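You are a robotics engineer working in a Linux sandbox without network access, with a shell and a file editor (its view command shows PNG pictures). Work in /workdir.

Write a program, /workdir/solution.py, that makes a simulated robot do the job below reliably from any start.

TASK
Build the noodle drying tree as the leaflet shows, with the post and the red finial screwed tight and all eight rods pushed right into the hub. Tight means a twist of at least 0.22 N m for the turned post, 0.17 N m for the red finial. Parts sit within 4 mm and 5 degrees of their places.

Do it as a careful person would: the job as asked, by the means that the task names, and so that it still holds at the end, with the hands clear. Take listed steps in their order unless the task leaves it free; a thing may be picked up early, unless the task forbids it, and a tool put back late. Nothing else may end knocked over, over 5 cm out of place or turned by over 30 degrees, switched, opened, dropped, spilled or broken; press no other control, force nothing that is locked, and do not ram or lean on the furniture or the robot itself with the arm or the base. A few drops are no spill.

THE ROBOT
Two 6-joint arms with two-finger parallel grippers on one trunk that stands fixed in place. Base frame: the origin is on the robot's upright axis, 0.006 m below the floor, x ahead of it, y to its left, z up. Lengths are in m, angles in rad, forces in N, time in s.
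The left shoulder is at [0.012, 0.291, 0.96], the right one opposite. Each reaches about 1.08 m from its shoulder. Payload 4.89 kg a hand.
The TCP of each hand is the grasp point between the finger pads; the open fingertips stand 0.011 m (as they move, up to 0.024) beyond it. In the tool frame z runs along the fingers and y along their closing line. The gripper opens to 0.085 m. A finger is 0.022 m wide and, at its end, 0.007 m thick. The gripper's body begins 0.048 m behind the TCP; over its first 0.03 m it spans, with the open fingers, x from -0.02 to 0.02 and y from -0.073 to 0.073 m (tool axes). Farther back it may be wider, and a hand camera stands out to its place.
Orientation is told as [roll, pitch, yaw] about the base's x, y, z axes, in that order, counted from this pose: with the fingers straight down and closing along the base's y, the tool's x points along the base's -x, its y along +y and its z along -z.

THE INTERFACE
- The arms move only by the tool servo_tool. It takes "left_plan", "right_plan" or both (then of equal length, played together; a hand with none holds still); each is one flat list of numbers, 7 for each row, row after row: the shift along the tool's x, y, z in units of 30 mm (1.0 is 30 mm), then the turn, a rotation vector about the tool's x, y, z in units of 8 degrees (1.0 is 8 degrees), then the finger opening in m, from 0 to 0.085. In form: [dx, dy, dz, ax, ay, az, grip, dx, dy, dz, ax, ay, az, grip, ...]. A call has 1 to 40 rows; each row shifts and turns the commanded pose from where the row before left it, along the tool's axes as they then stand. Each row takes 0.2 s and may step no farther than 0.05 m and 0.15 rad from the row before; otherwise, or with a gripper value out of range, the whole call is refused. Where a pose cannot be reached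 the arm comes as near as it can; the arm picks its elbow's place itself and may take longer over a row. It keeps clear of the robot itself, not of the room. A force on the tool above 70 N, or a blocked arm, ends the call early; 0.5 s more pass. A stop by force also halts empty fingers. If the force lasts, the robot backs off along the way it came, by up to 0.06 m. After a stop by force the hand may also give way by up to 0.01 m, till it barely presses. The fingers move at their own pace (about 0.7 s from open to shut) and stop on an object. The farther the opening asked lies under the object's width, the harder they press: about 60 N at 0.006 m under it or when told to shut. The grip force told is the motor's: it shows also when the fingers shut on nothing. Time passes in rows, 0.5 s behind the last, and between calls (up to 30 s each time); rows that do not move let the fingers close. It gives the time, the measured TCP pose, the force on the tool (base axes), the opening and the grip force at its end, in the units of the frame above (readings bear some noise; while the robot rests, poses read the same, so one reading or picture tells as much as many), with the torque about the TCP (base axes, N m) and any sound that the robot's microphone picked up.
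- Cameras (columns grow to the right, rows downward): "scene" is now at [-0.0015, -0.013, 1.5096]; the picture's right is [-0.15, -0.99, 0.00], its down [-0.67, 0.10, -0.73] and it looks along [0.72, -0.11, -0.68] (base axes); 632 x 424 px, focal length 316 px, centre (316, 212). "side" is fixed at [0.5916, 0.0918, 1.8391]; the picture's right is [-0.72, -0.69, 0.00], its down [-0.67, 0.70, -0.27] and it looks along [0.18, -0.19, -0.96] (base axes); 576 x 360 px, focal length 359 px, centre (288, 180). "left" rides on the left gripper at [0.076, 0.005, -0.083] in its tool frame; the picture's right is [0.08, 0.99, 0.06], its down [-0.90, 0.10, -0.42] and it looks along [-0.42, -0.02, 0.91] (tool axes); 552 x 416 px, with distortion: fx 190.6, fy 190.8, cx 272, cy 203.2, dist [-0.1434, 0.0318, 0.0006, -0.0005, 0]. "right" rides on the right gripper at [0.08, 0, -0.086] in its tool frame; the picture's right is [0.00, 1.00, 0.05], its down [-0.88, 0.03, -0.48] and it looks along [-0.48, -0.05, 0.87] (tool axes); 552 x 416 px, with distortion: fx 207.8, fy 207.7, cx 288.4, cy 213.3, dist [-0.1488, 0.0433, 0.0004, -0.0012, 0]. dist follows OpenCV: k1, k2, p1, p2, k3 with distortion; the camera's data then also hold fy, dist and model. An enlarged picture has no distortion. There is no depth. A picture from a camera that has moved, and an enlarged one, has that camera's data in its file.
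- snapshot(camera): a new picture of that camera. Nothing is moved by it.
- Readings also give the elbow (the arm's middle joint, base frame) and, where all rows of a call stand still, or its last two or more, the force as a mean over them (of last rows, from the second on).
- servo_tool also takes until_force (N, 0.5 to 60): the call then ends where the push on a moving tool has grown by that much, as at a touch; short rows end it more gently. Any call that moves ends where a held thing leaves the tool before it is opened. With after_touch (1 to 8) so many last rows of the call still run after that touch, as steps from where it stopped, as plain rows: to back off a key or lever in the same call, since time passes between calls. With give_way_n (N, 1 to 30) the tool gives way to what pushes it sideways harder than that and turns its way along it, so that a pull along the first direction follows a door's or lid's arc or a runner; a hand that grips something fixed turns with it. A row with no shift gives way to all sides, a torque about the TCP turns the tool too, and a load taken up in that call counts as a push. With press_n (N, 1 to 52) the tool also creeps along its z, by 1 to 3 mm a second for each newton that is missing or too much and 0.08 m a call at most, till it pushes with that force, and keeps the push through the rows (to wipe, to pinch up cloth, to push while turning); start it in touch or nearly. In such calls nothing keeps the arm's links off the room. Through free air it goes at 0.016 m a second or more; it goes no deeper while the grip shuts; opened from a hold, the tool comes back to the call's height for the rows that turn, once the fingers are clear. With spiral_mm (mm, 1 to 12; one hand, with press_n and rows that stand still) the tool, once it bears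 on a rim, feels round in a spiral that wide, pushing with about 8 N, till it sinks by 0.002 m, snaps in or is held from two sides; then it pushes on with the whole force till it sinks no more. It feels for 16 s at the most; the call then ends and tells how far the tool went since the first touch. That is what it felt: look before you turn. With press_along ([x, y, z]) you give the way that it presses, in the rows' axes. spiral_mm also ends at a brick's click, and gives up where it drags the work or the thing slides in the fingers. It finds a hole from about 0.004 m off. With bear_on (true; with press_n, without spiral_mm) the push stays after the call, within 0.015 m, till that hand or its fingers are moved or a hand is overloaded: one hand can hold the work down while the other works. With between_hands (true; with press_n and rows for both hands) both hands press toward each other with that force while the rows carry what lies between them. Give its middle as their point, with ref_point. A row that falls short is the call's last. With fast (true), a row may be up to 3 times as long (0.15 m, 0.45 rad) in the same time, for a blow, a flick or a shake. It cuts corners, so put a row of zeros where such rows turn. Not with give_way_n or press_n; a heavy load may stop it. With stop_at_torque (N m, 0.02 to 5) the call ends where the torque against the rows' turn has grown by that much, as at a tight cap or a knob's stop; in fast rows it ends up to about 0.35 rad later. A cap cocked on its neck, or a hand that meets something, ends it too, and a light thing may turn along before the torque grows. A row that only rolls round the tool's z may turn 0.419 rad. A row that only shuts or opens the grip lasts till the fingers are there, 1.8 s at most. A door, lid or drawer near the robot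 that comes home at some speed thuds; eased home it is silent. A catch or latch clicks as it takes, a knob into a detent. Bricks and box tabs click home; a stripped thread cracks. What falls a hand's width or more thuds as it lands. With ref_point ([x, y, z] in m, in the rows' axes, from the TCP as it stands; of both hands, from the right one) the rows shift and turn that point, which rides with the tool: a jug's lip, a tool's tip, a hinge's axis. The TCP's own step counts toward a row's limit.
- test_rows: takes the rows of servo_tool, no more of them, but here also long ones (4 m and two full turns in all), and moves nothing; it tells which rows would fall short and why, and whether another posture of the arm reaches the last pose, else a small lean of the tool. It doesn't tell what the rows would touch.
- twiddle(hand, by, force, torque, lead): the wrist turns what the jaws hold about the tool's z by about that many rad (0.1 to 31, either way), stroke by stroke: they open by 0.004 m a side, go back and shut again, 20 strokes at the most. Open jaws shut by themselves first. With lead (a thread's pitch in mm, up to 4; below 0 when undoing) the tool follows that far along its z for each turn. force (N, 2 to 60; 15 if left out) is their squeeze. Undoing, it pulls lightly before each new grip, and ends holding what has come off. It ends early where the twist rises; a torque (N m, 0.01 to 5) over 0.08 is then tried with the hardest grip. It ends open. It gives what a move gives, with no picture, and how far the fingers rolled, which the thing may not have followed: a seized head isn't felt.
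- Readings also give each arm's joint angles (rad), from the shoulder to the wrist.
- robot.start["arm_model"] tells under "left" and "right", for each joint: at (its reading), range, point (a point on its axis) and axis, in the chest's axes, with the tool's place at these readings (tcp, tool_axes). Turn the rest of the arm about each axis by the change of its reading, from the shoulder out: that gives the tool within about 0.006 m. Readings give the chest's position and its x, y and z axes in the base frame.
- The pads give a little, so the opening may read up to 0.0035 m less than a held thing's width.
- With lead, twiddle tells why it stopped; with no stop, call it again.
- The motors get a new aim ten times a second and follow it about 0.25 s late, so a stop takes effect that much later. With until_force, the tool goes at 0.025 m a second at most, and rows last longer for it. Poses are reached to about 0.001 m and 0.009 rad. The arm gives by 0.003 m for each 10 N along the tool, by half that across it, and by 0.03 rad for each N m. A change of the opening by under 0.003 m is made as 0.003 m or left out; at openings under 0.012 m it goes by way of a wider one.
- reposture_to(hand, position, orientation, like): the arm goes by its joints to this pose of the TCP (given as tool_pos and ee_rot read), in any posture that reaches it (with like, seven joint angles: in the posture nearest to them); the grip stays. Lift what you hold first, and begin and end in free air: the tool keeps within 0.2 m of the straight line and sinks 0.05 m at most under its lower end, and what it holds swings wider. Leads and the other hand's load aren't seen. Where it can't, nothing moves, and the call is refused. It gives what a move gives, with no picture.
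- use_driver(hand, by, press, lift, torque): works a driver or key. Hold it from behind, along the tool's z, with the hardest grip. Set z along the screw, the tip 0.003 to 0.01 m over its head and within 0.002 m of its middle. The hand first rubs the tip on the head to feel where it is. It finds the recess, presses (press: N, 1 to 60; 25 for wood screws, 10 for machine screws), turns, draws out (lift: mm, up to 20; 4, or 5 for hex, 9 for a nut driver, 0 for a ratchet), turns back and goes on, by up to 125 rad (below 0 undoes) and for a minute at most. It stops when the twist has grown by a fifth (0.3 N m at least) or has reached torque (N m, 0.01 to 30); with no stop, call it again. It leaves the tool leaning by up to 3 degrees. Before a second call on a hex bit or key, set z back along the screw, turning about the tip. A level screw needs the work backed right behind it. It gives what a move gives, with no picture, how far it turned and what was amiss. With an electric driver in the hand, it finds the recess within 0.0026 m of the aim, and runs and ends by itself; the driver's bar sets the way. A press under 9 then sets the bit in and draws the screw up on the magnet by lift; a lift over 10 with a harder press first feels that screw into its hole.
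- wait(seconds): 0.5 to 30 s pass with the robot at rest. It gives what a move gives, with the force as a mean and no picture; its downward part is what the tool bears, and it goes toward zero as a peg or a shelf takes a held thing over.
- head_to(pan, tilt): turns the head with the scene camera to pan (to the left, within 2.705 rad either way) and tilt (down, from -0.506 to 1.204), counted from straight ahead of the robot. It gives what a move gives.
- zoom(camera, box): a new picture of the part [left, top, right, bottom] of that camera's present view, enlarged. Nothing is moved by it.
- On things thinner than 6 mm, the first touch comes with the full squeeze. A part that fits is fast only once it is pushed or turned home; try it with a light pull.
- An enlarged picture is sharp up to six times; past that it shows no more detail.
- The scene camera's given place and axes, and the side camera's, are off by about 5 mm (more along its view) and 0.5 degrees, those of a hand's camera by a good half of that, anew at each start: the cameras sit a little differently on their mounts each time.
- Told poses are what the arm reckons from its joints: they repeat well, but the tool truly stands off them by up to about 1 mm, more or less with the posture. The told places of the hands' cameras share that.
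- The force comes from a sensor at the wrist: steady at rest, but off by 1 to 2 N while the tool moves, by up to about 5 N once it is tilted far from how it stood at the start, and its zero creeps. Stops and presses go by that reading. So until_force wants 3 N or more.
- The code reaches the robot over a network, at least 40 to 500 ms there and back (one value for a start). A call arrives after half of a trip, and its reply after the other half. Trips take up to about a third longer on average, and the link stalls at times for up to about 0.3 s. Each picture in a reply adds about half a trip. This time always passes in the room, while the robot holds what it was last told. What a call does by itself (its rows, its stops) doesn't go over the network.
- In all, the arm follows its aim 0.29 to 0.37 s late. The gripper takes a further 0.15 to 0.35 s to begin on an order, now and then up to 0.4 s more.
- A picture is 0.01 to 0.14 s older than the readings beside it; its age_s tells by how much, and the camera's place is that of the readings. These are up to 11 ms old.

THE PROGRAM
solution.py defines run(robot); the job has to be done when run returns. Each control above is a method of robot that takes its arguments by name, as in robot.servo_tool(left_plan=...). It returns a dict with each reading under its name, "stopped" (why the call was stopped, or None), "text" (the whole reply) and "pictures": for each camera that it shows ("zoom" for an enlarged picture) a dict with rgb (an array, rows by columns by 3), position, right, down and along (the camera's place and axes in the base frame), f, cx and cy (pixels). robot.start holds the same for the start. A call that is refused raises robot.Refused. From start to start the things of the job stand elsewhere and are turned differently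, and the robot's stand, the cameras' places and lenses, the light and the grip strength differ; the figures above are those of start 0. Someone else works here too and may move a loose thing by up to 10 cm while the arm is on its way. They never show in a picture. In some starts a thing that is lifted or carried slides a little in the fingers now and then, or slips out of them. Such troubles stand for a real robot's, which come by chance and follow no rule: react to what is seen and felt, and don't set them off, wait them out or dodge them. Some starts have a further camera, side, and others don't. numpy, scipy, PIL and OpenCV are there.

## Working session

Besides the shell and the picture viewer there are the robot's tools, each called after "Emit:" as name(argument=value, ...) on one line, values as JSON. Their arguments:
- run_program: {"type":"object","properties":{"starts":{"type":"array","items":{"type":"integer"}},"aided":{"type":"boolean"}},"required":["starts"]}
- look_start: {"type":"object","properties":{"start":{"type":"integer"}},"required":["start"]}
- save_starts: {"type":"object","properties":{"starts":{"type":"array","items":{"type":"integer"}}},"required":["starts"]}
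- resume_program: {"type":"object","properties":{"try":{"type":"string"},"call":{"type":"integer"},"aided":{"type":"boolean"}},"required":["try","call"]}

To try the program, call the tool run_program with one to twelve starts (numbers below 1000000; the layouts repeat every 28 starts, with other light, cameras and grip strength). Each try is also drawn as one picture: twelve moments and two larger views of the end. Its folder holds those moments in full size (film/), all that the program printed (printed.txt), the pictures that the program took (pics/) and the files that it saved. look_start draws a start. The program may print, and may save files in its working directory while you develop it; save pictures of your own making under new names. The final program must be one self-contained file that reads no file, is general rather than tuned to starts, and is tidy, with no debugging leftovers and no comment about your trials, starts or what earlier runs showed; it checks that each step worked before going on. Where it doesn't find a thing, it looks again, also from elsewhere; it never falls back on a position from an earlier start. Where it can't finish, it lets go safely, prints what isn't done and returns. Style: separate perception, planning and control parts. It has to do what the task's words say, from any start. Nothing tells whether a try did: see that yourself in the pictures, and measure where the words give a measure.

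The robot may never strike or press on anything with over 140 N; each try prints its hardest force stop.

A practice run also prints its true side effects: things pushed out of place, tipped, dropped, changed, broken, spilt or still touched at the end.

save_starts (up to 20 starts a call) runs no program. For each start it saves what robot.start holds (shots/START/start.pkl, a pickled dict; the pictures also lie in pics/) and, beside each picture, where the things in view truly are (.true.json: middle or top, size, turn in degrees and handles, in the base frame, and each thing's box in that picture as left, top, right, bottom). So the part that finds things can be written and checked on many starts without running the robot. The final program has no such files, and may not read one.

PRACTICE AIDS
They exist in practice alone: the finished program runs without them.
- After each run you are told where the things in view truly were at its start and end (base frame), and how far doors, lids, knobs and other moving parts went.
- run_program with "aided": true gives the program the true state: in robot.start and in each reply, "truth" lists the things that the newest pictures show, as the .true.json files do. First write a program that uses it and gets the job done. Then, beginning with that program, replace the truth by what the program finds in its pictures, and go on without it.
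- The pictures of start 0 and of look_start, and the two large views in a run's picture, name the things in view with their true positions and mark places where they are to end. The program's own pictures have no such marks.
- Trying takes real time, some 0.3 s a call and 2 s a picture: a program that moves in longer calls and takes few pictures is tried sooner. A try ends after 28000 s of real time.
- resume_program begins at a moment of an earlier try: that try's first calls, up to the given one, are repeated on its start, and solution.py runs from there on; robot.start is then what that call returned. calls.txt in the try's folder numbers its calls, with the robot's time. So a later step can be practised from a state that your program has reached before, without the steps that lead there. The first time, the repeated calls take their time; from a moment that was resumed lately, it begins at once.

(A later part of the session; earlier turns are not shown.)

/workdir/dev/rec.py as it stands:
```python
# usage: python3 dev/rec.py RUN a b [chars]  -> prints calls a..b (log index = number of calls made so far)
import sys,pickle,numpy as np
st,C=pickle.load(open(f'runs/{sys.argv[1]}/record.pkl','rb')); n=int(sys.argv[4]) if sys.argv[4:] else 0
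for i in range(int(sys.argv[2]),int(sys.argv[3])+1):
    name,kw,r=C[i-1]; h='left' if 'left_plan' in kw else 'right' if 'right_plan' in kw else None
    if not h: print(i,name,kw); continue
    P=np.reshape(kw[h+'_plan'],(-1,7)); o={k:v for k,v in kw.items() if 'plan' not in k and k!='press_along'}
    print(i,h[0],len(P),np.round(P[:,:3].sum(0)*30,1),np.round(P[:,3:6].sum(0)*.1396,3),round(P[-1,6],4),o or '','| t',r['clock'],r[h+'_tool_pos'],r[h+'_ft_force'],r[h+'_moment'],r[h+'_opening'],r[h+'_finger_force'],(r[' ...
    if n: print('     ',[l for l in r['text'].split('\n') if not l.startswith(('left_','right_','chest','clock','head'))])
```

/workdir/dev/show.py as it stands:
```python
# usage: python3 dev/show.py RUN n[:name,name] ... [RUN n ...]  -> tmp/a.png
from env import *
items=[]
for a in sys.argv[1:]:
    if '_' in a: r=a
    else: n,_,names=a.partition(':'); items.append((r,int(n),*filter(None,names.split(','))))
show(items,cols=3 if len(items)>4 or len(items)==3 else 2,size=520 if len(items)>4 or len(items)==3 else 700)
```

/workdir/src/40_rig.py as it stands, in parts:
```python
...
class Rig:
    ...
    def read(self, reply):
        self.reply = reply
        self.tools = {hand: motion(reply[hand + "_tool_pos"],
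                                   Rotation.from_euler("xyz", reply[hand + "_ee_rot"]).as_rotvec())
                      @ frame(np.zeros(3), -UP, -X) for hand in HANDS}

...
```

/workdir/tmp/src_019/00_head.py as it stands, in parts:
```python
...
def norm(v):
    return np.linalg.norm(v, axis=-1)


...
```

```bash
cd /workdir && cat src/52_skills* src/60_job*
```

```text
class Hands:
    """Taking, passing, joining and turning parts. Each of these checks itself and raises Trouble if it fails."""

    def __init__(self, bench):
        self.bench, self.rig, self.planner = bench, bench.rig, bench.planner

    def reach_for(self, part, grip):
        """Brings the open fingers round a part, after a last look at it from close by."""
        bench, rig, hand = self.bench, self.rig, grip.hand
        planned = bench.where(part) @ grip.pose
        rig.asked[hand] = min(grip.width + WIDE_PLAY, 0.085)
        bench.go(hand, backed(planned, STANDOFF if np.isfinite(self.planner.strain(hand, backed(planned))) else 0.035))
        if part.carrier is None:
            bench.watch_lying(hand, part)
        elif part.carrier in HANDS:
            if fit_widely([(part, bench.look_at(hand, part))], Freedom(part, 0.003, 0.03)) < 0.45:
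                raise Trouble(f"the {hand} hand does not see the {part.shape.name} that it is offered")
        else:
            bench.watch_tree(hand, part)
        pose = bench.where(part) @ grip.pose
        if norm(place(pose) - place(planned)) > 0.007:
            raise Trouble(f"the {part.shape.name} has moved")
        rig.asked[hand] = grip.width + PLAY
        rig.settle(hand, backed(pose, 0.03))
        stop = rig.slide(hand, pose, 0.004, until_force=7)
        note("reach", hand, (place(pose) - place(planned)) * 1000, (place(inverse(pose) @ rig.tools[hand])) * 1000, stop)  #DBG
        if stop and norm(place(rig.tools[hand]) - place(pose)) > 0.003:
            rig.slide(hand, backed(pose, 0.035))
            self.planner.shunned.append(pose)
            raise Trouble(f"the fingers met something beside the {part.shape.name}")

    def close_on(self, part, grip, squeeze=0.008):
        self.rig.set_fingers(grip.hand, grip.width - squeeze)
        note("closed", self.rig.opening(grip.hand) - grip.width, self.rig.reply[grip.hand + "_finger_force"], self.rig.force(grip.hand))  #DBG
        if not -0.0045 < self.rig.opening(grip.hand) - grip.width < 0.004:
            self.planner.shunned.append(self.rig.tools[grip.hand])
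            self.let_go(grip.hand, max(grip.width, self.rig.opening(grip.hand)))
            raise Trouble(f"the {grip.hand} hand did not get hold of the {part.shape.name}")

    def let_go(self, hand, width=None):
        self.rig.set_fingers(hand, (width or self.rig.opening(hand)) + PLAY)
        self.rig.slide(hand, backed(self.rig.tools[hand], 0.04))

    def take(self, part, grip):
        """Takes a part from the table or from the other hand."""
        rig, giver = self.rig, part.carrier
        note("take", part.shape.name, grip.hand, "cost", grip.cost, "at", place(grip.pose), axis(grip.pose), "tool", axis(self.bench.where(part) @ grip.pose))  #DBG
        self.reach_for(part, grip)
        self.close_on(part, grip)
        part.pose, part.carrier = inverse(grip.pose), grip.hand
        if giver:
            self.let_go(giver)
        else:
            tool = rig.tools[grip.hand]
            rig.follow(grip.hand, np.concatenate([line(tool, lifted(tool), 0.01), [backed(lifted(tool), 0.015)]]))
        self.bench.watch_held(part)

    def plan_mounting(self, part, sockets):
        """For a part as it now sits in the hand: the cost of mounting it, the socket and the tool's pose there."""
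        held = Grasps(inverse(part.pose)[None], np.array([self.rig.opening(part.carrier)]), np.zeros(1))
        costs, indices, poses = self.planner.mounting(part.carrier, part.shape, held, sockets, 72)
        note("mounting cost", costs[0], axis(poses[0]))  #DBG
        return costs[0], sockets[indices[0]], poses[0]

    def fetch(self, part, sockets):
        """Gets a part into a hand that can mount it. Returns the socket and the tool's pose there."""
        if part.carrier is None:
            grip = self.planner.pick(part, sockets)
            if grip.cost > HOPELESS + HANDOVER_COST + 10:
                part.lost = True
                raise Trouble(f"no hand can get at the {part.shape.name}")
            self.bench.go_home(OTHER[grip.hand])
            self.take(part, grip)
        for patience in (2, 4, 8, 12):
            cost, socket, pose = self.plan_mounting(part, sockets)
            if cost < HANDOVER_COST + patience:
                self.bench.go_home(OTHER[part.carrier])
                return socket, pose
            offer, grip = self.planner.handover(part, sockets)
            self.bench.go_home(grip.hand)
            self.bench.go(part.carrier, offer)
            self.bench.watch_held(part)
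            self.take(part, grip)
        raise Trouble(f"no hand can bring the {part.shape.name} to its place")

    def present(self, part, sockets):
        """Brings a part just before a socket, in line with it. Returns the socket and the tool's pose when home."""
        bench, rig = self.bench, self.rig
        socket, pose = self.fetch(part, sockets)
        hand = part.carrier

        def aim(gap):
            return lined_up(pose, pose @ part.pose, bench.where(socket.base) @ socket.pose @ motion(gap * UP))

        landmark = socket.base if socket.base.shape.name == "hub" else bench.foot
        bench.go(hand, self.planner.vantage(hand, aim(socket.depth + 0.025), landmark))
        bench.watch_tree(hand)
        for _ in range(3):
            bench.watch_held(part)
            bench.go(hand, self.planner.in_sight(part, aim(socket.depth + 0.014)))
            if bench.watch_joint(part, socket) > 0.7:
                break
        if norm(place(rig.tools[hand]) - place(aim(socket.depth + 0.014))) > 0.015:
            rig.settle(hand, aim(socket.depth + 0.014))
        rig.settle(hand, aim(socket.depth + 0.004))
        return socket, aim(0)

    def push(self, hand, home, way):
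        """Pushes gently toward the tool's home pose till it gets no farther. Returns how far short of home it stops."""
        rig = self.rig
        short = (place(home) - place(rig.tools[hand])) @ way
        for _ in range(6):
            stop = rig.slide(hand, motion(0.01 * way) @ home, 0.0012, until_force=float(4 - 3 * way[2]))
            before, short = short, (place(home) - place(rig.tools[hand])) @ way
            note("push", apply(inverse(frame(place(home), -way, UP + .1 * X)), place(rig.tools[hand])) * 1000, rig.force(hand), bool(stop))  #DBG
            if not stop or before - short < 0.0006:
                break
        return short

    def sideways_push(self, hand, way, idle):
        """Leans on what has stopped the tool; returns the direction in which that pushes it aside, if it does."""
        rig = self.rig
        rig.follow(hand, np.array([motion(0.0012 * way) @ rig.aims[hand]] * 4))
        force = rig.force(hand) - idle
        aside = force - (force @ way) * way
        note("lean", force @ way, aside)  #DBG
        return unit(aside) if norm(aside) > max(-0.27 * force @ way, 0.5) else None

    def work_in(self, hand, home, socket):
        """Pushes a held part into a socket: it yields to a chamfer, and feels about if it meets the rim.

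        Returns whether the part came to a stop at its home.
        """
        rig, seat = self.rig, self.bench.where(socket.base) @ socket.pose
        way, idle = -axis(seat), rig.force(hand)
        for offset in ((0, 0), (2.5, 0), (-2.5, 0), (0, 2.5), (0, -2.5), (5, 0), (-5, 0), (7.5, 0), (-7.5, 0)):
            aim = motion(seat[:3, :2] @ offset / 1000) @ home
            for nudges in range(7):
                if nudges or any(offset):
                    rig.slide(hand, motion(-(short + 0.002) * way) @ aim, 0.002)
                short = self.push(hand, aim, way)
                if short < 0.003:
                    return short > -0.008
                aside = self.sideways_push(hand, way, idle)
                rig.slide(hand, motion(-0.003 * way) @ rig.aims[hand])
                if aside is None or nudges > 2 and short > 0.7 * socket.depth:
                    break
                aim = motion(0.0013 * aside) @ aim
            if short < 0.7 * socket.depth:
                break
        return False

    def attach(self, part, socket, gap=0.0):
        """Notes that a held part now sits in a socket, and lets go of it."""
        hand, held = part.carrier, inverse(self.bench.where(socket.base)) @ self.bench.where(part)
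        droop = motion(turn=-DROOP * Y * (part.shape.name == "rod"), about=part.shape.level(ROD_PIVOT) * UP)
        part.carrier, part.seat = socket.base, socket.pose @ droop
        part.pose = frame(apply(part.seat, gap * UP), axis(part.seat), axis(held, 0))
        self.let_go(hand)

    def plug_in(self, part, sockets):
        """Slides a part all the way into one of the sockets."""
        socket, home = self.present(part, sockets)
        rig, hand, out = self.rig, part.carrier, axis(self.bench.where(socket.base) @ socket.pose)
        if not self.work_in(hand, home, socket) or not rig.holds(hand):
            inside = socket.depth + (place(home) - place(rig.tools[hand])) @ out
            rig.slide(hand, motion((inside + 0.015) * out) @ rig.tools[hand], 0.004)
            self.planner.shunned.append(home)
            raise Trouble(f"the {part.shape.name} did not go in")
        rig.slide(hand, motion(-0.0007 * out) @ rig.aims[hand])
        self.attach(part, socket)

    def start_thread(self, part, socket):
        """Sets a threaded part on, gives it a first turn and tries it with a light pull."""
        rig = self.rig
        socket, home = self.present(part, [socket])
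        hand = part.carrier
        short = self.push(hand, home, -UP)
        press = dict(press_n=6, press_along=(-rig.tools[hand][2, :3]).tolist())
        if short > socket.depth - 0.002:
            rig.stay(hand, 3, spiral_mm=3, **press)
            note("spiral", rig.reply["text"][-300:])  #DBG
        stop = rig.swing(hand, -FIRST_STROKE, place(self.bench.where(part)), step=0.06, **press)
        seated = rig.tools[hand]
        note("first stroke", (place(seated) - place(home))[2] * 1000, rig.force(hand), stop)  #DBG
        for _ in range(2):  # the first pull only takes the press off
            stop = rig.slide(hand, motion(0.015 * UP) @ seated, 0.001, until_force=6)
            note("pull", (place(rig.tools[hand]) - place(seated)) * 1000, rig.force(hand), bool(stop))  #DBG
            if not stop or not rig.holds(hand):
                raise Trouble(f"the thread of the {part.shape.name} did not catch")
        self.attach(part, socket, seated[2, 3] - home[2, 3])

    def screw_down(self, part):
        """Turns a started part, stroke by stroke, till it is tight."""
        bench, rig = self.bench, self.rig
        grip, stroke = self.planner.turning(part, (-5.0, -3.0, -2.2, -1.5, -0.9), place(bench.foot.pose))
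        note("screw", grip.hand, grip.cost, stroke, grip.width, grip.hand and axis(grip.pose))  #DBG
        if grip.cost > HOPELESS + 10:
            raise Trouble(f"no hand can turn the {part.shape.name}")
        hand = grip.hand
        bench.go_home(OTHER[hand])
        self.reach_for(part, grip)
        start, centre = bench.where(part) @ grip.pose, place(bench.foot.pose)
        snug = tight = False
        for _ in range(6 + int(60 / -stroke)):
            rig.settle(hand, start)
            if snug:
                snug, tight = False, self.tighten(part, grip, centre)
                if tight:
                    break
            else:
                snug, sunk, felt = self.spin_down(part, grip, stroke, centre)
                start, centre = motion(felt - sunk * UP) @ start, centre + felt
            rig.swing(hand, angle_near(start @ inverse(rig.tools[hand]), -stroke / 2), centre)
        self.let_go(hand, grip.width)
        if not tight:
            self.planner.shunned.append(start)
            raise Trouble(f"the {part.shape.name} does not get tight")
        note("tight, gap left", (part.pose[2, 3] - part.seat[2, 3]) * 1000)  #DBG
        part.pose = part.seat

    def spin_down(self, part, grip, stroke, centre):
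        """One stroke with a soft grip.

        Returns whether the twist rose, how far the part sank, and how far off the centre its axis was felt to be.
        """
        rig, hand = self.rig, grip.hand
        self.close_on(part, grip, squeeze=0.003)
        gripped = rig.tools[hand]
        stop = rig.swing(hand, stroke, centre, LEAD * stroke, stop_at_torque=0.11)
        turn = rig.tools[hand] @ inverse(gripped)
        sunk = min(-LEAD * angle_near(turn, stroke / 2), part.pose[2, 3] - part.seat[2, 3])
        note("stroke", angle_near(turn, stroke / 2), rig.twist(hand, centre), rig.force(hand), pivot_offset(turn, centre) * 1000, bool(stop))  #DBG
        part.pose = motion(-sunk * UP) @ part.pose
        rig.set_fingers(hand, grip.width + PLAY)
        return bool(stop), sunk, pivot_offset(turn, centre)

    def tighten(self, part, grip, centre):
        """Turns on in small steps with a hard grip, bearing down so that the foot does not spin, and opens.

        Returns whether the part came to a hard stop with a twist well past tight.
        """
        rig, hand = self.rig, grip.hand
        slack, twists = rig.twist(hand, centre), [0.0]
        self.close_on(part, grip)
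        rig.slide(hand, motion(-0.003 * UP) @ rig.aims[hand])
        for count in range(75):
            rig.follow(hand, swung(rig.aims[hand], [-0.011] * 2, centre))
            twists.append(rig.twist(hand, centre) - slack)
            seated = twists[-1] > np.clip(np.median(twists[-7:]) + 0.12, FIRM_TWIST, 1.5 * FIRM_TWIST)
            if seated or count > 4 and max(twists) < 0.075:
                break
        note("  force", rig.force(hand))  #DBG
        rig.slide(hand, motion(0.003 * UP) @ rig.aims[hand])
        rig.set_fingers(hand, grip.width + PLAY)
        drift = rig.twist(hand, centre) - slack
        note("  twists", np.round(twists, 2), "drift", drift)  #DBG
        return seated and twists[-1] - drift > 1.25 * THREADS[part.shape.name]

    def turn_hub(self, rod, grip, angle):
        """Swings the hub round by one of its rods, if an angle is given, then pushes that rod home."""
        bench, rig = self.bench, self.rig
        bench.go_home(OTHER[grip.hand])
        self.reach_for(rod, grip)
        self.close_on(rod, grip)
        if angle:
            start = rig.tools[grip.hand]
            rig.swing(grip.hand, angle, place(bench.foot.pose), step=0.05)
            rod.carrier.pose = swung(rod.carrier.pose, turn_of(rig.tools[grip.hand] @ inverse(start))[2], np.zeros(3))
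            note("hub turned", angle, rig.force(grip.hand))  #DBG
        inward = unit((place(bench.foot.pose) - place(bench.where(rod))) * (1, 1, 0))
        self.push(grip.hand, motion(0.015 * inward) @ rig.tools[grip.hand], inward)
        rig.slide(grip.hand, motion(0.0007 * inward) @ rig.aims[grip.hand])
        self.let_go(grip.hand)
        rod.pose = rod.seat

    def straighten(self, rod, grip):
        """Guides a rod that points aside in its hole into line, between fingers that do not quite shut on it."""
        in_line = lined_up(grip.pose, np.eye(4), inverse(rod.pose) @ rod.seat)
        self.bench.go_home(OTHER[grip.hand])
        self.reach_for(rod, grip._replace(pose=in_line, width=grip.width + PLAY))
        for play in (0.009, 0.005, 0.001):
            self.rig.set_fingers(grip.hand, grip.width + play)
        note("guided", self.rig.opening(grip.hand) - grip.width, self.rig.reply[grip.hand + "_finger_force"])  #DBG
        self.let_go(grip.hand)
        rod.pose = rod.seat

    def lay_down(self, part):
        """Lays a held part on a free spot of the table."""
        hand, pose = part.carrier, self.planner.laying(part)
        self.bench.go(hand, motion(0.03 * UP) @ pose)
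        self.rig.slide(hand, motion(-0.01 * UP) @ pose, 0.002, until_force=4)
        part.pose, part.carrier = self.bench.where(part), None
        self.let_go(hand)


class Job:
    """The leaflet's steps, in their order. A step that fails is tried again from what is then seen."""

    TRIES = 12

    def __init__(self, robot):
        self.rig = Rig(robot, parts=[])
        self.bench = Bench(self.rig)
        self.hands, self.planner = Hands(self.bench), self.bench.planner
        self.allowances = iter(np.linspace(0.0014, 0.0021, 7))  # how far off a rod may sit, at each check in turn

    def steps(self):
        yield "finding the parts", self.bench.survey
        yield "screwing the post into the foot", self.fit_post
        yield "putting the hub on the post", self.fit_hub
        yield "screwing the finial on", self.fit_finial
        for number in range(1, 9):
            yield f"pushing rod {number} in", partial(self.fit_rods, number)
        yield "checking the rods", self.check_rods

    def part(self, name):
        return self.bench.named(name)[0]

    def socket_for(self, name, base, level, own_level, depth):
        """A socket where a level of the part meets a level of its base; all in mm of the table of kinds."""
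        shape, base = self.part(name).shape, self.part(base)
        return Socket(base, motion((base.shape.level(level) - shape.level(own_level)) * UP), depth * shape.size / 1000)

    def holes(self):
        hub, rod = self.part("hub"), self.part("rod").shape
        return [Socket(hub, frame((0.0185 * rod.size + rod.half) * out + hub.shape.level(13) * UP, out, UP),
                       hub.shape.radius - 0.0185 * rod.size) for out in heading(np.arange(8) * np.pi / 4)]

    def filled(self):
        """The rods in the hub, by the numbers of their holes."""
        return {round(bearing(place(part.pose)) / (np.pi / 4)) % 8: part
                for part in self.bench.mounted() if part.shape.name == "rod"}

    def screw_on(self, part, socket):
        if part.carrier is not socket.base:
            self.hands.start_thread(part, socket)
        self.hands.screw_down(part)

    def fit_post(self):
        self.screw_on(self.part("post"), self.socket_for("post", "foot", 30, 12, 12))

    def fit_hub(self):
        self.hands.plug_in(self.part("hub"), [self.socket_for("hub", "post", 166.8, 0, 55.2)])

    def fit_finial(self):
        self.screw_on(self.part("finial"), self.socket_for("finial", "hub", 44, 0, 11.2))

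    def fit_rods(self, count):
        """Adds rods, each next to those before, till the hub has so many."""
        while len(self.filled()) < count:
            filled = self.filled()
            holes = [hole for k, hole in enumerate(self.holes())
                     if k not in filled and (not filled or (k + 1) % 8 in filled or (k - 1) % 8 in filled)]
            held = [rod for rod in self.bench.named("rod") if rod.carrier in HANDS]
            rod = held[0] if held else self.choose_rod(holes)
            self.hands.plug_in(rod, holes)

    def choose_rod(self, holes):
        """The rod that is easiest to bring to one of the holes; turns the hub first if that helps much."""
        lying = [rod for rod in self.bench.named("rod") if rod.carrier is None]
        nearest = {min(lying, key=lambda rod: norm(place(rod.pose) - arm.base)) for arm in self.rig.arms.values()}
        costs = {rod: self.planner.pick(rod, holes).cost for rod in lying if rod in nearest}
        if min(costs.values()) > 4.5:
            costs = {rod: self.planner.pick(rod, holes).cost for rod in lying}
        rod = min(costs, key=costs.get)
        note("rod costs", np.array(list(costs.values())))  #DBG
        if costs[rod] > 4.5 and self.filled():
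            self.bring_holes_round(rod, holes, costs[rod] - 2.5)
        return rod

    def bring_holes_round(self, rod, holes, worth):
        """Turns the hub, if that lowers the cost of fitting the rod to less than `worth`."""
        hub, costs = self.part("hub"), {}
        pose = hub.pose
        for angle in np.radians([45, -45, 90, -90, 135, -135]):
            hub.pose = swung(pose, angle, np.zeros(3))
            costs[angle] = self.planner.pick(rod, holes).cost
        hub.pose = pose
        angles = sorted((angle for angle in costs if costs[angle] < worth), key=costs.get)
        note("turn costs", np.array(list(costs.values())))  #DBG
        if angles:
            self.turn_hub(angles)

    def turn_hub(self, angles):
        """Turns the hub by one of the angles, if one of its rods is in reach for that."""
        handle, grip, angle = min(((handle, *self.planner.turning(handle, angles, place(self.bench.foot.pose)))
                                   for handle in self.filled().values()), key=lambda plan: plan[1].cost)
        note("turn", angle, grip.hand, grip.cost)  #DBG
        if grip.cost < HOPELESS:
            self.hands.turn_hub(handle, grip, angle)

    def check_rods(self):
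        """Looks the tree over and trues up the rods that sit off their places, till none does."""
        self.fit_rods(8)
        for allowance in self.allowances:
            self.bench.inspect_tree()
            if any(part.lost for part in self.bench.parts):
                raise Trouble("a part is not seen on the tree")
            strays = [rod for rod in self.bench.named("rod") if max(abs(rod.offset[1]), rod.offset[2] / 1.3) > allowance]
            if not strays:
                return
            for rod in strays:
                self.true_up(rod)
        raise Trouble("the rods do not stay in their places")

    def true_up(self, rod):
        """Pushes a rod home or straightens it; one that is well off but out of reach is brought round instead."""
        _, aside, gap = rod.offset
        grip, _ = self.planner.turning(rod, [0.0], place(self.bench.foot.pose))
        note("true up", rod.offset * 1000, grip.hand, grip.cost, grip.hand and place(grip.pose), grip.hand and axis(self.bench.where(rod) @ grip.pose))  #DBG
        if grip.cost > HOPELESS / 2:
            if norm(rod.offset[1:]) > 0.0025:
                self.turn_hub(np.radians([90, -90, 135, -135, 45]))
        elif gap > 1.3 * abs(aside):
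            self.hands.turn_hub(rod, grip, 0.0)
        else:
            self.hands.straighten(rod, grip)

    def take_stock(self, failures):
        """Notes what the hands have lost and finds what is missing; the more has failed, the more thoroughly."""
        bench = self.bench
        for part in bench.held():
            if not self.rig.holds(part.carrier):
                part.pose, part.carrier, part.lost = bench.where(part), None, True
                bench.tree_in_doubt = True
            elif failures == self.TRIES // 2:
                self.hands.lay_down(part)
                part.lost = True
        if bench.table.space is not None and (bench.tree_in_doubt or failures % 3 == 2):
            bench.inspect_tree()
        for part in bench.parts:
            if part.lost:
                bench.find_again(part)

    def persist(self, step):
        self.planner.shunned.clear()
        for failures in range(self.TRIES):
            try:
                self.take_stock(failures)
                return step()
            except Trouble as trouble:
                note("TROUBLE", trouble)  #DBG
                if failures == self.TRIES - 1:
                    raise

    def withdraw(self):
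        """Lays down what the hands still hold and takes them out of the way, as far as that can be done."""
        for hand in HANDS * 3:
            with suppress(Trouble):
                for part in self.bench.held():
                    if part.carrier == hand and self.rig.holds(hand):
                        self.hands.lay_down(part)
                self.bench.go_home(hand)


def run(robot):
    job = Job(robot)
    steps = list(job.steps())
    for index, (title, step) in enumerate(steps):
        note("=====", title, job.rig.reply["clock"])  #DBG
        try:
            job.persist(step)
        except Trouble as trouble:
            print(f"Stopped because {trouble}. Not done: {', '.join(title for title, _ in steps[index:])}.")
            break
    else:
        print("The noodle drying tree is built.")
    job.withdraw()
```

```bash
cd /workdir && cat dev/env.py dev/resume.py dev/sum.sh build.sh
```

```text
import sys,glob,time; sys.path.insert(0,'/workdir'); sys.path.insert(0,'/workdir/dev')
from data import *
for _f in sorted(glob.glob('/workdir/src/*.py')): exec(compile(open(_f).read(),_f,'exec'))
np.set_printoptions(precision=4,suppress=True,linewidth=200)
def draw(view,parts,crop=None,size=460,edges=True):
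    im=np.clip(view.rgb,0,255).astype(np.uint8); P=[]
    for p in parts:
        T=p.where(view.tools); P.append(view.project(apply(T,p.shape.outline(apply(inverse(T),view.eye),240)[0])))
    A=np.concatenate(P) if P else None
    lo,hi=(np.clip(A.min(0)-12,0,view.size-20).astype(int),np.clip(A.max(0)+12,20,view.size).astype(int)) if crop and P else (np.zeros(2,int),view.size)
    k=size/(hi-lo).max(); im=cv2.resize(im[lo[1]:hi[1],lo[0]:hi[0]],None,fx=k,fy=k,interpolation=cv2.INTER_CUBIC)
    dot=lambda q,c:cv2.circle(im,tuple(int(x) for x in np.clip(((q-lo+.5)*k-.5)*8,-1e5,1e5)),7,c,-1,cv2.LINE_AA,3)
    for p,Q in zip(parts,P):
        for q in Q: dot(q,(255,0,255))
        e=find_edges(p,view,.0006) if edges else None
        if e:
            for q in view.project(apply(p.where(view.tools),e.points))[np.abs(edge_errors(p,view,e))<3]: dot(q,(0,255,255))
    return im
def sheet(ims,cols=4,f='/workdir/tmp/a.png'):
    h=max(i.shape[0] for i in ims); w=max(i.shape[1] for i in ims); M=np.zeros((h*-(-len(ims)//cols),w*min(cols,len(ims)),3),np.uint8)
    for k,i in enumerate(ims):
        if i.ndim==2: i=np.dstack([np.clip(i*255,0,255)]*3)
        M[k//cols*h:k//cols*h+i.shape[0],k%cols*w:k%cols*w+i.shape[1]]=i
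    Image.fromarray(M).save(f)
def old(k): return View(pic('/workdir/runs/%s_start16/pics/%s.png'%tuple(k.split('/'))),Lens())
def ray(v,px): return unit(np.r_[(np.array(px)-v.centre)/v.focal,1])@v.pose[:3,:3].T
_r=run; exec(open('/workdir/dev/hook.py').read()); run=_r

class Tape:
    """Plays back recorded replies, whatever is asked."""
    class Refused(Exception): pass
    def __init__(s,run):
        s.start,s.calls=pickle.load(open(f'/workdir/runs/{run}/record.pkl','rb')); s.i=0; s.stop=None
    def reply(s,i):
        r=s.calls[i][2]; return {**r,'pictures':{c:{**p,'rgb':cv2.imdecode(p['rgb'],1)} for c,p in r['pictures'].items()}}
    def __getattr__(s,name):
        def call(**kw):
            if s.i==s.stop or s.calls[s.i][0]!=name: raise StopIteration if 0 else EOFError(f'{s.i}: asked {name}, tape has {s.calls[s.i][0]}')
            s.i+=1; return s.reply(s.i-1)
        return call
def state(run,n):
    """The job as it was after n calls (just before call n+1)."""
    t=Tape(run); j=Job(t); S=pickle.load(open(f'/workdir/runs/{run}/states.pkl','rb'))[n]; b=j.bench; sh={}
    for name,size,pose,c,extra in S['parts']:
        p=Part(sh.setdefault(name,Shape(name,size)),pose,c); vars(p).update(extra); b.parts.append(p)
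    for p in b.parts:
        if isinstance(p.carrier,int): p.carrier=b.parts[p.carrier]
    b.foot=b.parts[0] if b.parts else None; vars(b.table).update(S['table']); j.rig.asked=S['asked']
    if b.table.tops is not None: b.table.measure_space()
    for c,(pose,white) in S['lenses'].items(): j.rig.lenses[c].pose,j.rig.lenses[c].white=pose,white
    for i in range(n-1,-1,-1):
        if 'left_tool_pos' in t.calls[i][2]: j.rig.read(t.calls[i][2]); break
    t.i=n; return j
def shot(run,n):
    """The picture of call n, and the job after what was made of it."""
    j=state(run,n-1); t=j.rig.robot; kw=t.calls[n-1][1]; r=t.reply(n-1); m=n
    v=View(list(r['pictures'].values())[0],j.rig.lenses[kw['camera']],j.rig.tools,np.concatenate([j.rig.balls(h) for h in HANDS]))
    while m<len(t.calls) and t.calls[m][0] in('zoom','snapshot'): m+=1
    return v,state(run,m)
def show(items,cols=3,size=520,crop=False):
    ims=[]
    for run,n,*names in items:
        v,j=shot(run,n); ims.append(draw(v,[p for p in j.bench.parts if not p.lost and (not names or p.shape.name in names) and v.frames(apply(p.where(v.tools),p.shape.mesh)).any()],crop,size))
        cv2.putText(ims[-1],f'{run} {n}',(4,14),0,.5,(255,255,0),1)
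    sheet(ims,cols)
def replay(run):
    """Runs the present source against a tape; writes states.pkl."""
    _calls.clear(); _states.clear(); _jobs.clear()
    try: _run(_Recorder(Tape(run)))
    except (EOFError,IndexError,Trouble) as e: print('ended',e)
    pickle.dump(_states+[_state()],open(f'/workdir/runs/{run}/states.pkl','wb'))
# usage: python3 dev/resume.py RUN n 'code using job' -> solution.py for resume_program
import sys,pickle,base64,zlib,subprocess,textwrap,numpy as np
run,n,code=sys.argv[1],int(sys.argv[2]),sys.argv[3]
subprocess.run('./build.sh',shell=True)
st,C=pickle.load(open(f'runs/{run}/record.pkl','rb')); S=pickle.load(open(f'runs/{run}/states.pkl','rb'))[n]
assert C[n-1][0]=='servo_tool'
for p in st['pictures'].values(): p['rgb']=np.zeros_like(p['rgb'])
blob=base64.b64encode(zlib.compress(pickle.dumps((st,S))))
open('solution.py','a').write(f'''
import base64,zlib
_st,_S=pickle.loads(zlib.decompress(base64.b64decode({blob!r})))
def _run(robot):
    now,robot.start=robot.start,_st
    job=Job(robot); bench=job.bench; rig=job.rig; sh={{}}
    for name,size,pose,c,extra in _S['parts']:
        p=Part(sh.setdefault(name,Shape(name,size)),pose,c); vars(p).update(extra); bench.parts.append(p)
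    for p in bench.parts:
        if isinstance(p.carrier,int):
            p.carrier=bench.parts[p.carrier]
            if p.shape.name=='rod' and abs(p.seat[2,2])<1e-4: p.pose=p.seat=p.seat@motion(turn=-DROOP*Y,about=p.shape.level(12.5)*UP)
    bench.foot=bench.parts[0]; vars(bench.table).update(_S['table']); rig.asked=_S['asked']; bench.table.measure_space()
    for c,(pose,white) in _S['lenses'].items(): rig.lenses[c].pose,rig.lenses[c].white=pose,white
    rig.read(now); rig.aims=dict(rig.tools)
    global _first; _first=_st
    def rest(k=1):
        for title,step in list(job.steps())[k:]:
            note("=====",title,rig.reply["clock"]); job.persist(step)
        job.withdraw()
'''+textwrap.indent(code,'    ')+'\n')
#!/bin/bash
# usage: dev/sum.sh RUNPREFIX -> troubles, narrow routes, twists of all its starts
cd /workdir; for d in runs/$1_start*; do f=$d/log.txt; echo "== ${d#runs/} s=$(grep -o 'survey [0-9.]*' $f | cut -c8-) lean $(grep -c lean $f) turns $(grep -c 'hub turned' $f) twists $(grep twists $f | sed -E 's/.*\[(.*)\].*/\1/' | awk '{printf "%s(%s %s %s) ",NF,$(NF-2),$(NF-1),$NF}')"; grep -h "TROUBLE\|OUT OF\|CRASH" $f | sed 's/stopped in row.*hand): //' | cut -c1-100 | head -${2:-8}; grep route $f | awk -F'[][]' '$2>2{n=split($4,a," ");m=0;for(i=1;i<=n;i++)if(a[i]+0>m)m=a[i]+0; if(m>5)printf "route@%s:%s ",$2,m}END{print ""}' | grep .; done
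# ./build.sh -> dev build with recorder;  ./build.sh final -> clean file
cd /workdir
if [ "$1" = final ]; then cat src/*.py | grep -v '#DBG$' > solution.py; else cat src/*.py dev/hook.py > solution.py; fi
python3 -m py_compile solution.py && wc -l solution.py
```

```bash
cd /workdir && dev/lg 023_start75 35 75 200; echo ...; dev/lg 023_start75 165 215 200
```

```text
[44] survey 1.072 0.7356 ((foot [0.818 0.103 0.752]) (post [0.978 0.172 0.756]) (hub [ 0.959 -0.063  0.759]) (finial [ 0.795 -0.117  0.752])) 13
[44] ===== screwing the post into the foot 47.6
[44] take post left cost 5.85 at [-0.011 -0.003 -0.048] [ 0.766  0.205 -0.609] tool [ 0.415  0.502 -0.759]
[46] lying post 0.971 [0.591 0.222 0.001]
[48] reach left [0.481 0.257 0.002] [-1.4 -0.2  0.2] None
[49] closed -0.001452 21.8 [2.4 0.3 0.7]
[51] held post 0.935 [-13.5   0.5  22.1] [ 0.013  0.214 -0.019]
[51] mounting cost 7.223 [ 0.846  0.32  -0.426]
[53] tree [1.] [ 1.04  -0.186  0.759]
[54] held post 0.9312 [-3.8  0.1 18.2] [-0.001  0.271 -0.   ]
[55] TROUBLE the left hand was stopped on its way: stopped in row 7 (left hand): the arm was blocked; the commanded pose is now the measured one
[55] mounting cost 119.9 [ 0.925  0.341 -0.168]
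[57] held post 0.9097 [ 0.3 -0.2  3.6] [0.001 0.066 0.001]
[57] take post right cost 3.811 at [-0.003 -0.003  0.018] [ 0.353  0.354 -0.866] tool [ 0.248  0.421 -0.873]
[61] reach right [0.662 0.731 0.872] [-1.4  0.4 -1. ] None
[62] closed 0.002648 36.1 [-1.4 -3.9  1.3]
[65] held post 0.8458 [ 0.7 -0.2  4.2] [ 0.008  0.019 -0.005]
[65] mounting cost 2.99 [ 0.326  0.4   -0.857]
[68] tree [1.] [-0.611  0.456 -1.095]
[69] held post 0.8427 [-0.07  -0.067 -0.058] [ 0.003 -0.    -0.002]
[72] joint [0.696 0.88  1.    1.   ] [-1.042 -0.729  0.24 ] [-0.208  0.18   0.139] [ 0.002 -0.005 -0.   ]
[73] held post 0.8204 [0.511 0.04  0.297] [-0.    -0.006  0.   ]
...
[165] reach right [-0.022 -0.388 -0.023] [-0.014 -0.266  0.361] None
[166] closed 0.0005027 36.9 [-0.2 -0.5  2.7]
[168] held hub 0.9568 [0.002 0.11  1.267] [-0.001  0.012 -0.   ]
[168] mounting cost 1.195 [ 0.323  0.225 -0.919]
[170] tree [1.    0.577] [-0.04  -0.974 -0.263]
[171] held hub 0.8987 [ 3.7 -0.4  6.8] [ 0.003 -0.024 -0.002]
[171] route right (0 7 1) [0.  2.2] 31
[174] joint [0.834 0.869 1.    0.984] [-0.717  0.108  0.65 ] [-0.122  0.837 -1.115] [ 0.006 -0.001  0.001]
[177] push [0.471 0.154 0.253] [-3.3 -0.2 -0.1] True
[178] push [0.471 0.154 0.253] [-3.5 -1.1  0.1] True
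[181] ===== screwing the finial on 338.8
[182] take finial left cost 1.245 at [-0.002 -0.     0.011] [ 0.255  0.045 -0.966] tool [ 0.254  0.041 -0.966]
[184] lying finial 0.9556 [ 1.5 -0.2  0. ]
[186] reach left [ 1.6 -0.2  0. ] [ 0.272 -0.395  0.046] None
[187] closed -0.001126 21.7 [ 0.7 -1.2  0.5]
[189] held finial 0.9304 [-0.237 -0.313 -0.575] [-0.005  0.017  0.003]
[189] mounting cost 0.8767 [ 0.236 -0.142 -0.961]
[190] TROUBLE the left hand was stopped on its way: stopped in row 6 (left hand): the held thing left the tool; the commanded pose is now the measured one
[201] inspect [0.994 0.989 1.    0.986 1.    0.951] [0.819 0.103 0.752]
[201] seat post 0.7663 [-0.    -0.001 -0.001]
[201] offsets -0.0/-0.0 0.0/0.0
```

```bash
cd /workdir && cat > dev/grip.py <<'E'
import sys,glob,pickle,numpy as np,re
for d in sorted(sum([glob.glob(f'runs/{p}_start*') for p in sys.argv[1:]],[])):
    try: st,C=pickle.load(open(d+'/record.pkl','rb'))
    except Exception as e: continue
    out=[]
    for h in('left','right'):
        F=[r[h+'_finger_force'] for n,kw,r in C if n=='servo_tool' and h+'_plan' in kw and 'left_opening' in r and r[h+'_opening']-kw[h+'_plan'][-1]>0.005]
        out.append(f'{h} {np.median(F):.0f}' if F else f'{h} -')
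    L=open(d+'/log.txt').read()
    piv=[abs(float(m.split()[1])) for m in re.findall(r'held post \S+ \[.*?\] \[\s*(.*?)\]',L)]
    pivh=[abs(float(m.split()[1])) for m in re.findall(r'held hub \S+ \[.*?\] \[\s*(.*?)\]',L)]
    pivr=[abs(float(m.split()[1])) for m in re.findall(r'held rod \S+ \[.*?\] \[\s*(.*?)\]',L)]
    sl=[np.linalg.norm([float(x) for x in m.split()]) for m in re.findall(r'held (?:rod|hub|finial) \S+ \[\s*(.*?)\]',L)]
    print(d[5:],*out,'post piv',np.round(piv[:4],2),'hub',np.round(max(pivh,default=0),2),'rod',np.round(max(pivr,default=0),2),'slides>3',np.round([s for s in sl if s>3],0))
E
python3 dev/grip.py 019 020 023
```

```text
019_start2 left 23 right 24 post piv [0.   0.01 0.04 0.  ] hub 0.0 rod 0.02 slides>3 []
019_start29 left 56 right 54 post piv [0.   0.   0.01 0.  ] hub 0.0 rod 0.01 slides>3 []
019_start36 left 62 right 62 post piv [0.01 0.01 0.01 0.  ] hub 0.0 rod 0.02 slides>3 []
019_start39 left 85 right 83 post piv [0.04 0.02 0.01 0.  ] hub 0.06 rod 0.06 slides>3 [4.]
019_start4 left 45 right 48 post piv [0.01 0.01] hub 0.0 rod 0.02 slides>3 []
019_start45 left 26 right - post piv [0.01 0.  ] hub 0.01 rod 0.02 slides>3 []
019_start47 left 50 right 50 post piv [0.01 0.04] hub 0.05 rod 0.02 slides>3 [ 5. 44.]
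019_start7 left 73 right 74 post piv [0. 0. 0. 0.] hub 0.0 rod 0.02 slides>3 []
020_start56 left 43 right 52 post piv [0.01 0.  ] hub 0.0 rod 0.02 slides>3 []
020_start57 left 45 right 41 post piv [0.   0.   0.02 0.  ] hub 0.02 rod 0.01 slides>3 [43. 44.]
020_start61 left 41 right 32 post piv [0.   0.   0.03 0.01] hub 0.0 rod 0.01 slides>3 []
020_start62 left 39 right 39 post piv [0.1 0. ] hub 0.0 rod 0.02 slides>3 [5.]
020_start64 left 57 right 57 post piv [0.01 0.01 0.02 0.  ] hub 0.0 rod 0.01 slides>3 []
020_start65 left 32 right 33 post piv [0.01 0.01] hub 0.01 rod 0.03 slides>3 [4.]
020_start66 left 74 right 74 post piv [0.   0.   0.01 0.01] hub 0.0 rod 0.02 slides>3 []
020_start69 left 68 right 76 post piv [0.01 0.02] hub 0.01 rod 0.02 slides>3 []
020_start70 left 58 right 80 post piv [0.01 0.  ] hub 0.0 rod 0.01 slides>3 []
020_start72 left 18 right 20 post piv [0.01 0.  ] hub 0.01 rod 0.02 slides>3 []
020_start74 left 47 right 48 post piv [0.   0.01] hub 0.0 rod 0.02 slides>3 []
023_start56 left 43 right 40 post piv [0.02 0.01] hub 0.0 rod 0.03 slides>3 []
023_start58 left 51 right 41 post piv [0.   0.01] hub 0.0 rod 0.01 slides>3 []
023_start59 left 44 right 44 post piv [0. 0.] hub 0.0 rod 0.01 slides>3 []
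023_start60 left 54 right 57 post piv [0.01 0.01] hub 0.01 rod 0.02 slides>3 []
023_start62 left 39 right 39 post piv [0.07 0.  ] hub 0.01 rod 0.02 slides>3 [3.]
023_start63 left 42 right 42 post piv [0.01 0.   0.02 0.  ] hub 0.0 rod 0.02 slides>3 []
023_start67 left 58 right 59 post piv [0.01 0.   0.01 0.  ] hub 0.0 rod 0.01 slides>3 []
023_start71 left 45 right 33 post piv [0.   0.02] hub 0.01 rod 0.03 slides>3 []
023_start73 left 36 right 23 post piv [0. 0.] hub 0.01 rod 0.02 slides>3 []
023_start75 left 29 right 36 post piv [0.21 0.27 0.07 0.02] hub 0.02 rod 0 slides>3 [8.]
```

```bash
cd /workdir && python3 dev/rec.py 023_start75 49 57 | cut -c1-260; cat dev/near.py; python3 dev/near.py 023_start75 55; python3 dev/show.py 023_start75 51 54 57; ls runs/023_start75 runs/023_start75/film
```

```text
49 l 3 [0. 0. 0.] [0. 0. 0.] 0.0242  | t 65.0 [0.9925, 0.2169, 0.7663] [2.4, 0.3, 0.7] [-0.03, 0.36, 0.1] 0.0307 21.8 
50 l 5 [ 16.6   7.5 -40.7] [-0.004 -0.001  0.001] 0.0242  | t 67.3 [0.9855, 0.2076, 0.8098] [2.7, 0.0, -0.9] [0.02, 0.39, 0.12] 0.0288 17.4 
51 zoom {'camera': 'left', 'box': [62, 133, 437, 416]}
52 l 24 [  83.7  -88.7 -266.1] [-0.268 -0.364 -2.38 ] 0.0242  | t 73.1 [0.7592, 0.0815, 0.8766] [3.4, -1.3, -1.4] [0.09, 0.31, 0.22] 0.0288 16.9 
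53 zoom {'camera': 'left', 'box': [113, 0, 386, 206]}
54 zoom {'camera': 'left', 'box': [61, 132, 438, 416]}
55 l 7 [20.6 -1.  37.4] [-0.005 -0.272 -0.   ] 0.0242  | t 75.5 [0.7904, 0.0905, 0.8538] [4.7, -0.8, -2.1] [0.05, 0.18, 0.26] 0.0288 17.4 stopped in row 7 (left ha
56 l 29 [-107.9 -142.4   23.9] [1.473 0.156 1.773] 0.0242  | t 83.2 [0.7913, 0.0632, 0.9427] [-0.4, -0.5, -2.1] [0.07, -0.07, 0.06] 0.0283 17.7 
57 zoom {'camera': 'left', 'box': [84, 129, 424, 386]}
# usage: python3 dev/near.py RUN n... -> after call n: nearest believed things to each arm's balls (mm)
import sys; sys.path.insert(0,'dev')
from env import *
for n in map(int,sys.argv[2:]):
    j=state(sys.argv[1],n); b=j.bench
    for h in HANDS:
        B=j.rig.balls(h); B=np.concatenate([B]+[moved(b.where(p),p.shape.balls) for p in b.parts if p.carrier==h]); out=[('table',b.table.distance(B[:,:3])-B[:,3])]
        out+=[(p.shape.name+str(i),p.shape.distance(apply(inverse(b.where(p)),B[:,:3]))-B[:,3]) for i,p in enumerate(b.parts) if p.carrier!=h]
        out=[f'{k} {d.min()*1000:.0f} ball{d.argmin()}{np.round(apply(inverse(j.rig.tools[h]),B[d.argmin(),:3])*1000)}' for k,d in sorted(out,key=lambda o:o[1].min())[:4] if d.min()<.03]
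        if out: print(n,h,'F',j.rig.force(h),'M',j.rig.reply[h+'_moment'],*out,sep=' | ')
55 | left | F | [ 4.7 -0.8 -2.1] | M | [0.05, 0.18, 0.26] | table 13 ball44[  82.  109. -145.] | foot0 22 ball31[  90.   -2. -100.]
runs/023_start75:
calls.txt
film
film.png
log.txt
pics
printed.txt
record.pkl
solution.py
states.pkl

runs/023_start75/film:
00_0s.png
01_48s.png
02_83s.png
03_134s.png
04_224s.png
05_353s.png
06_524s.png
07_624s.png
08_741s.png
09_889s.png
10_1020s.png
11_1166s.png
```

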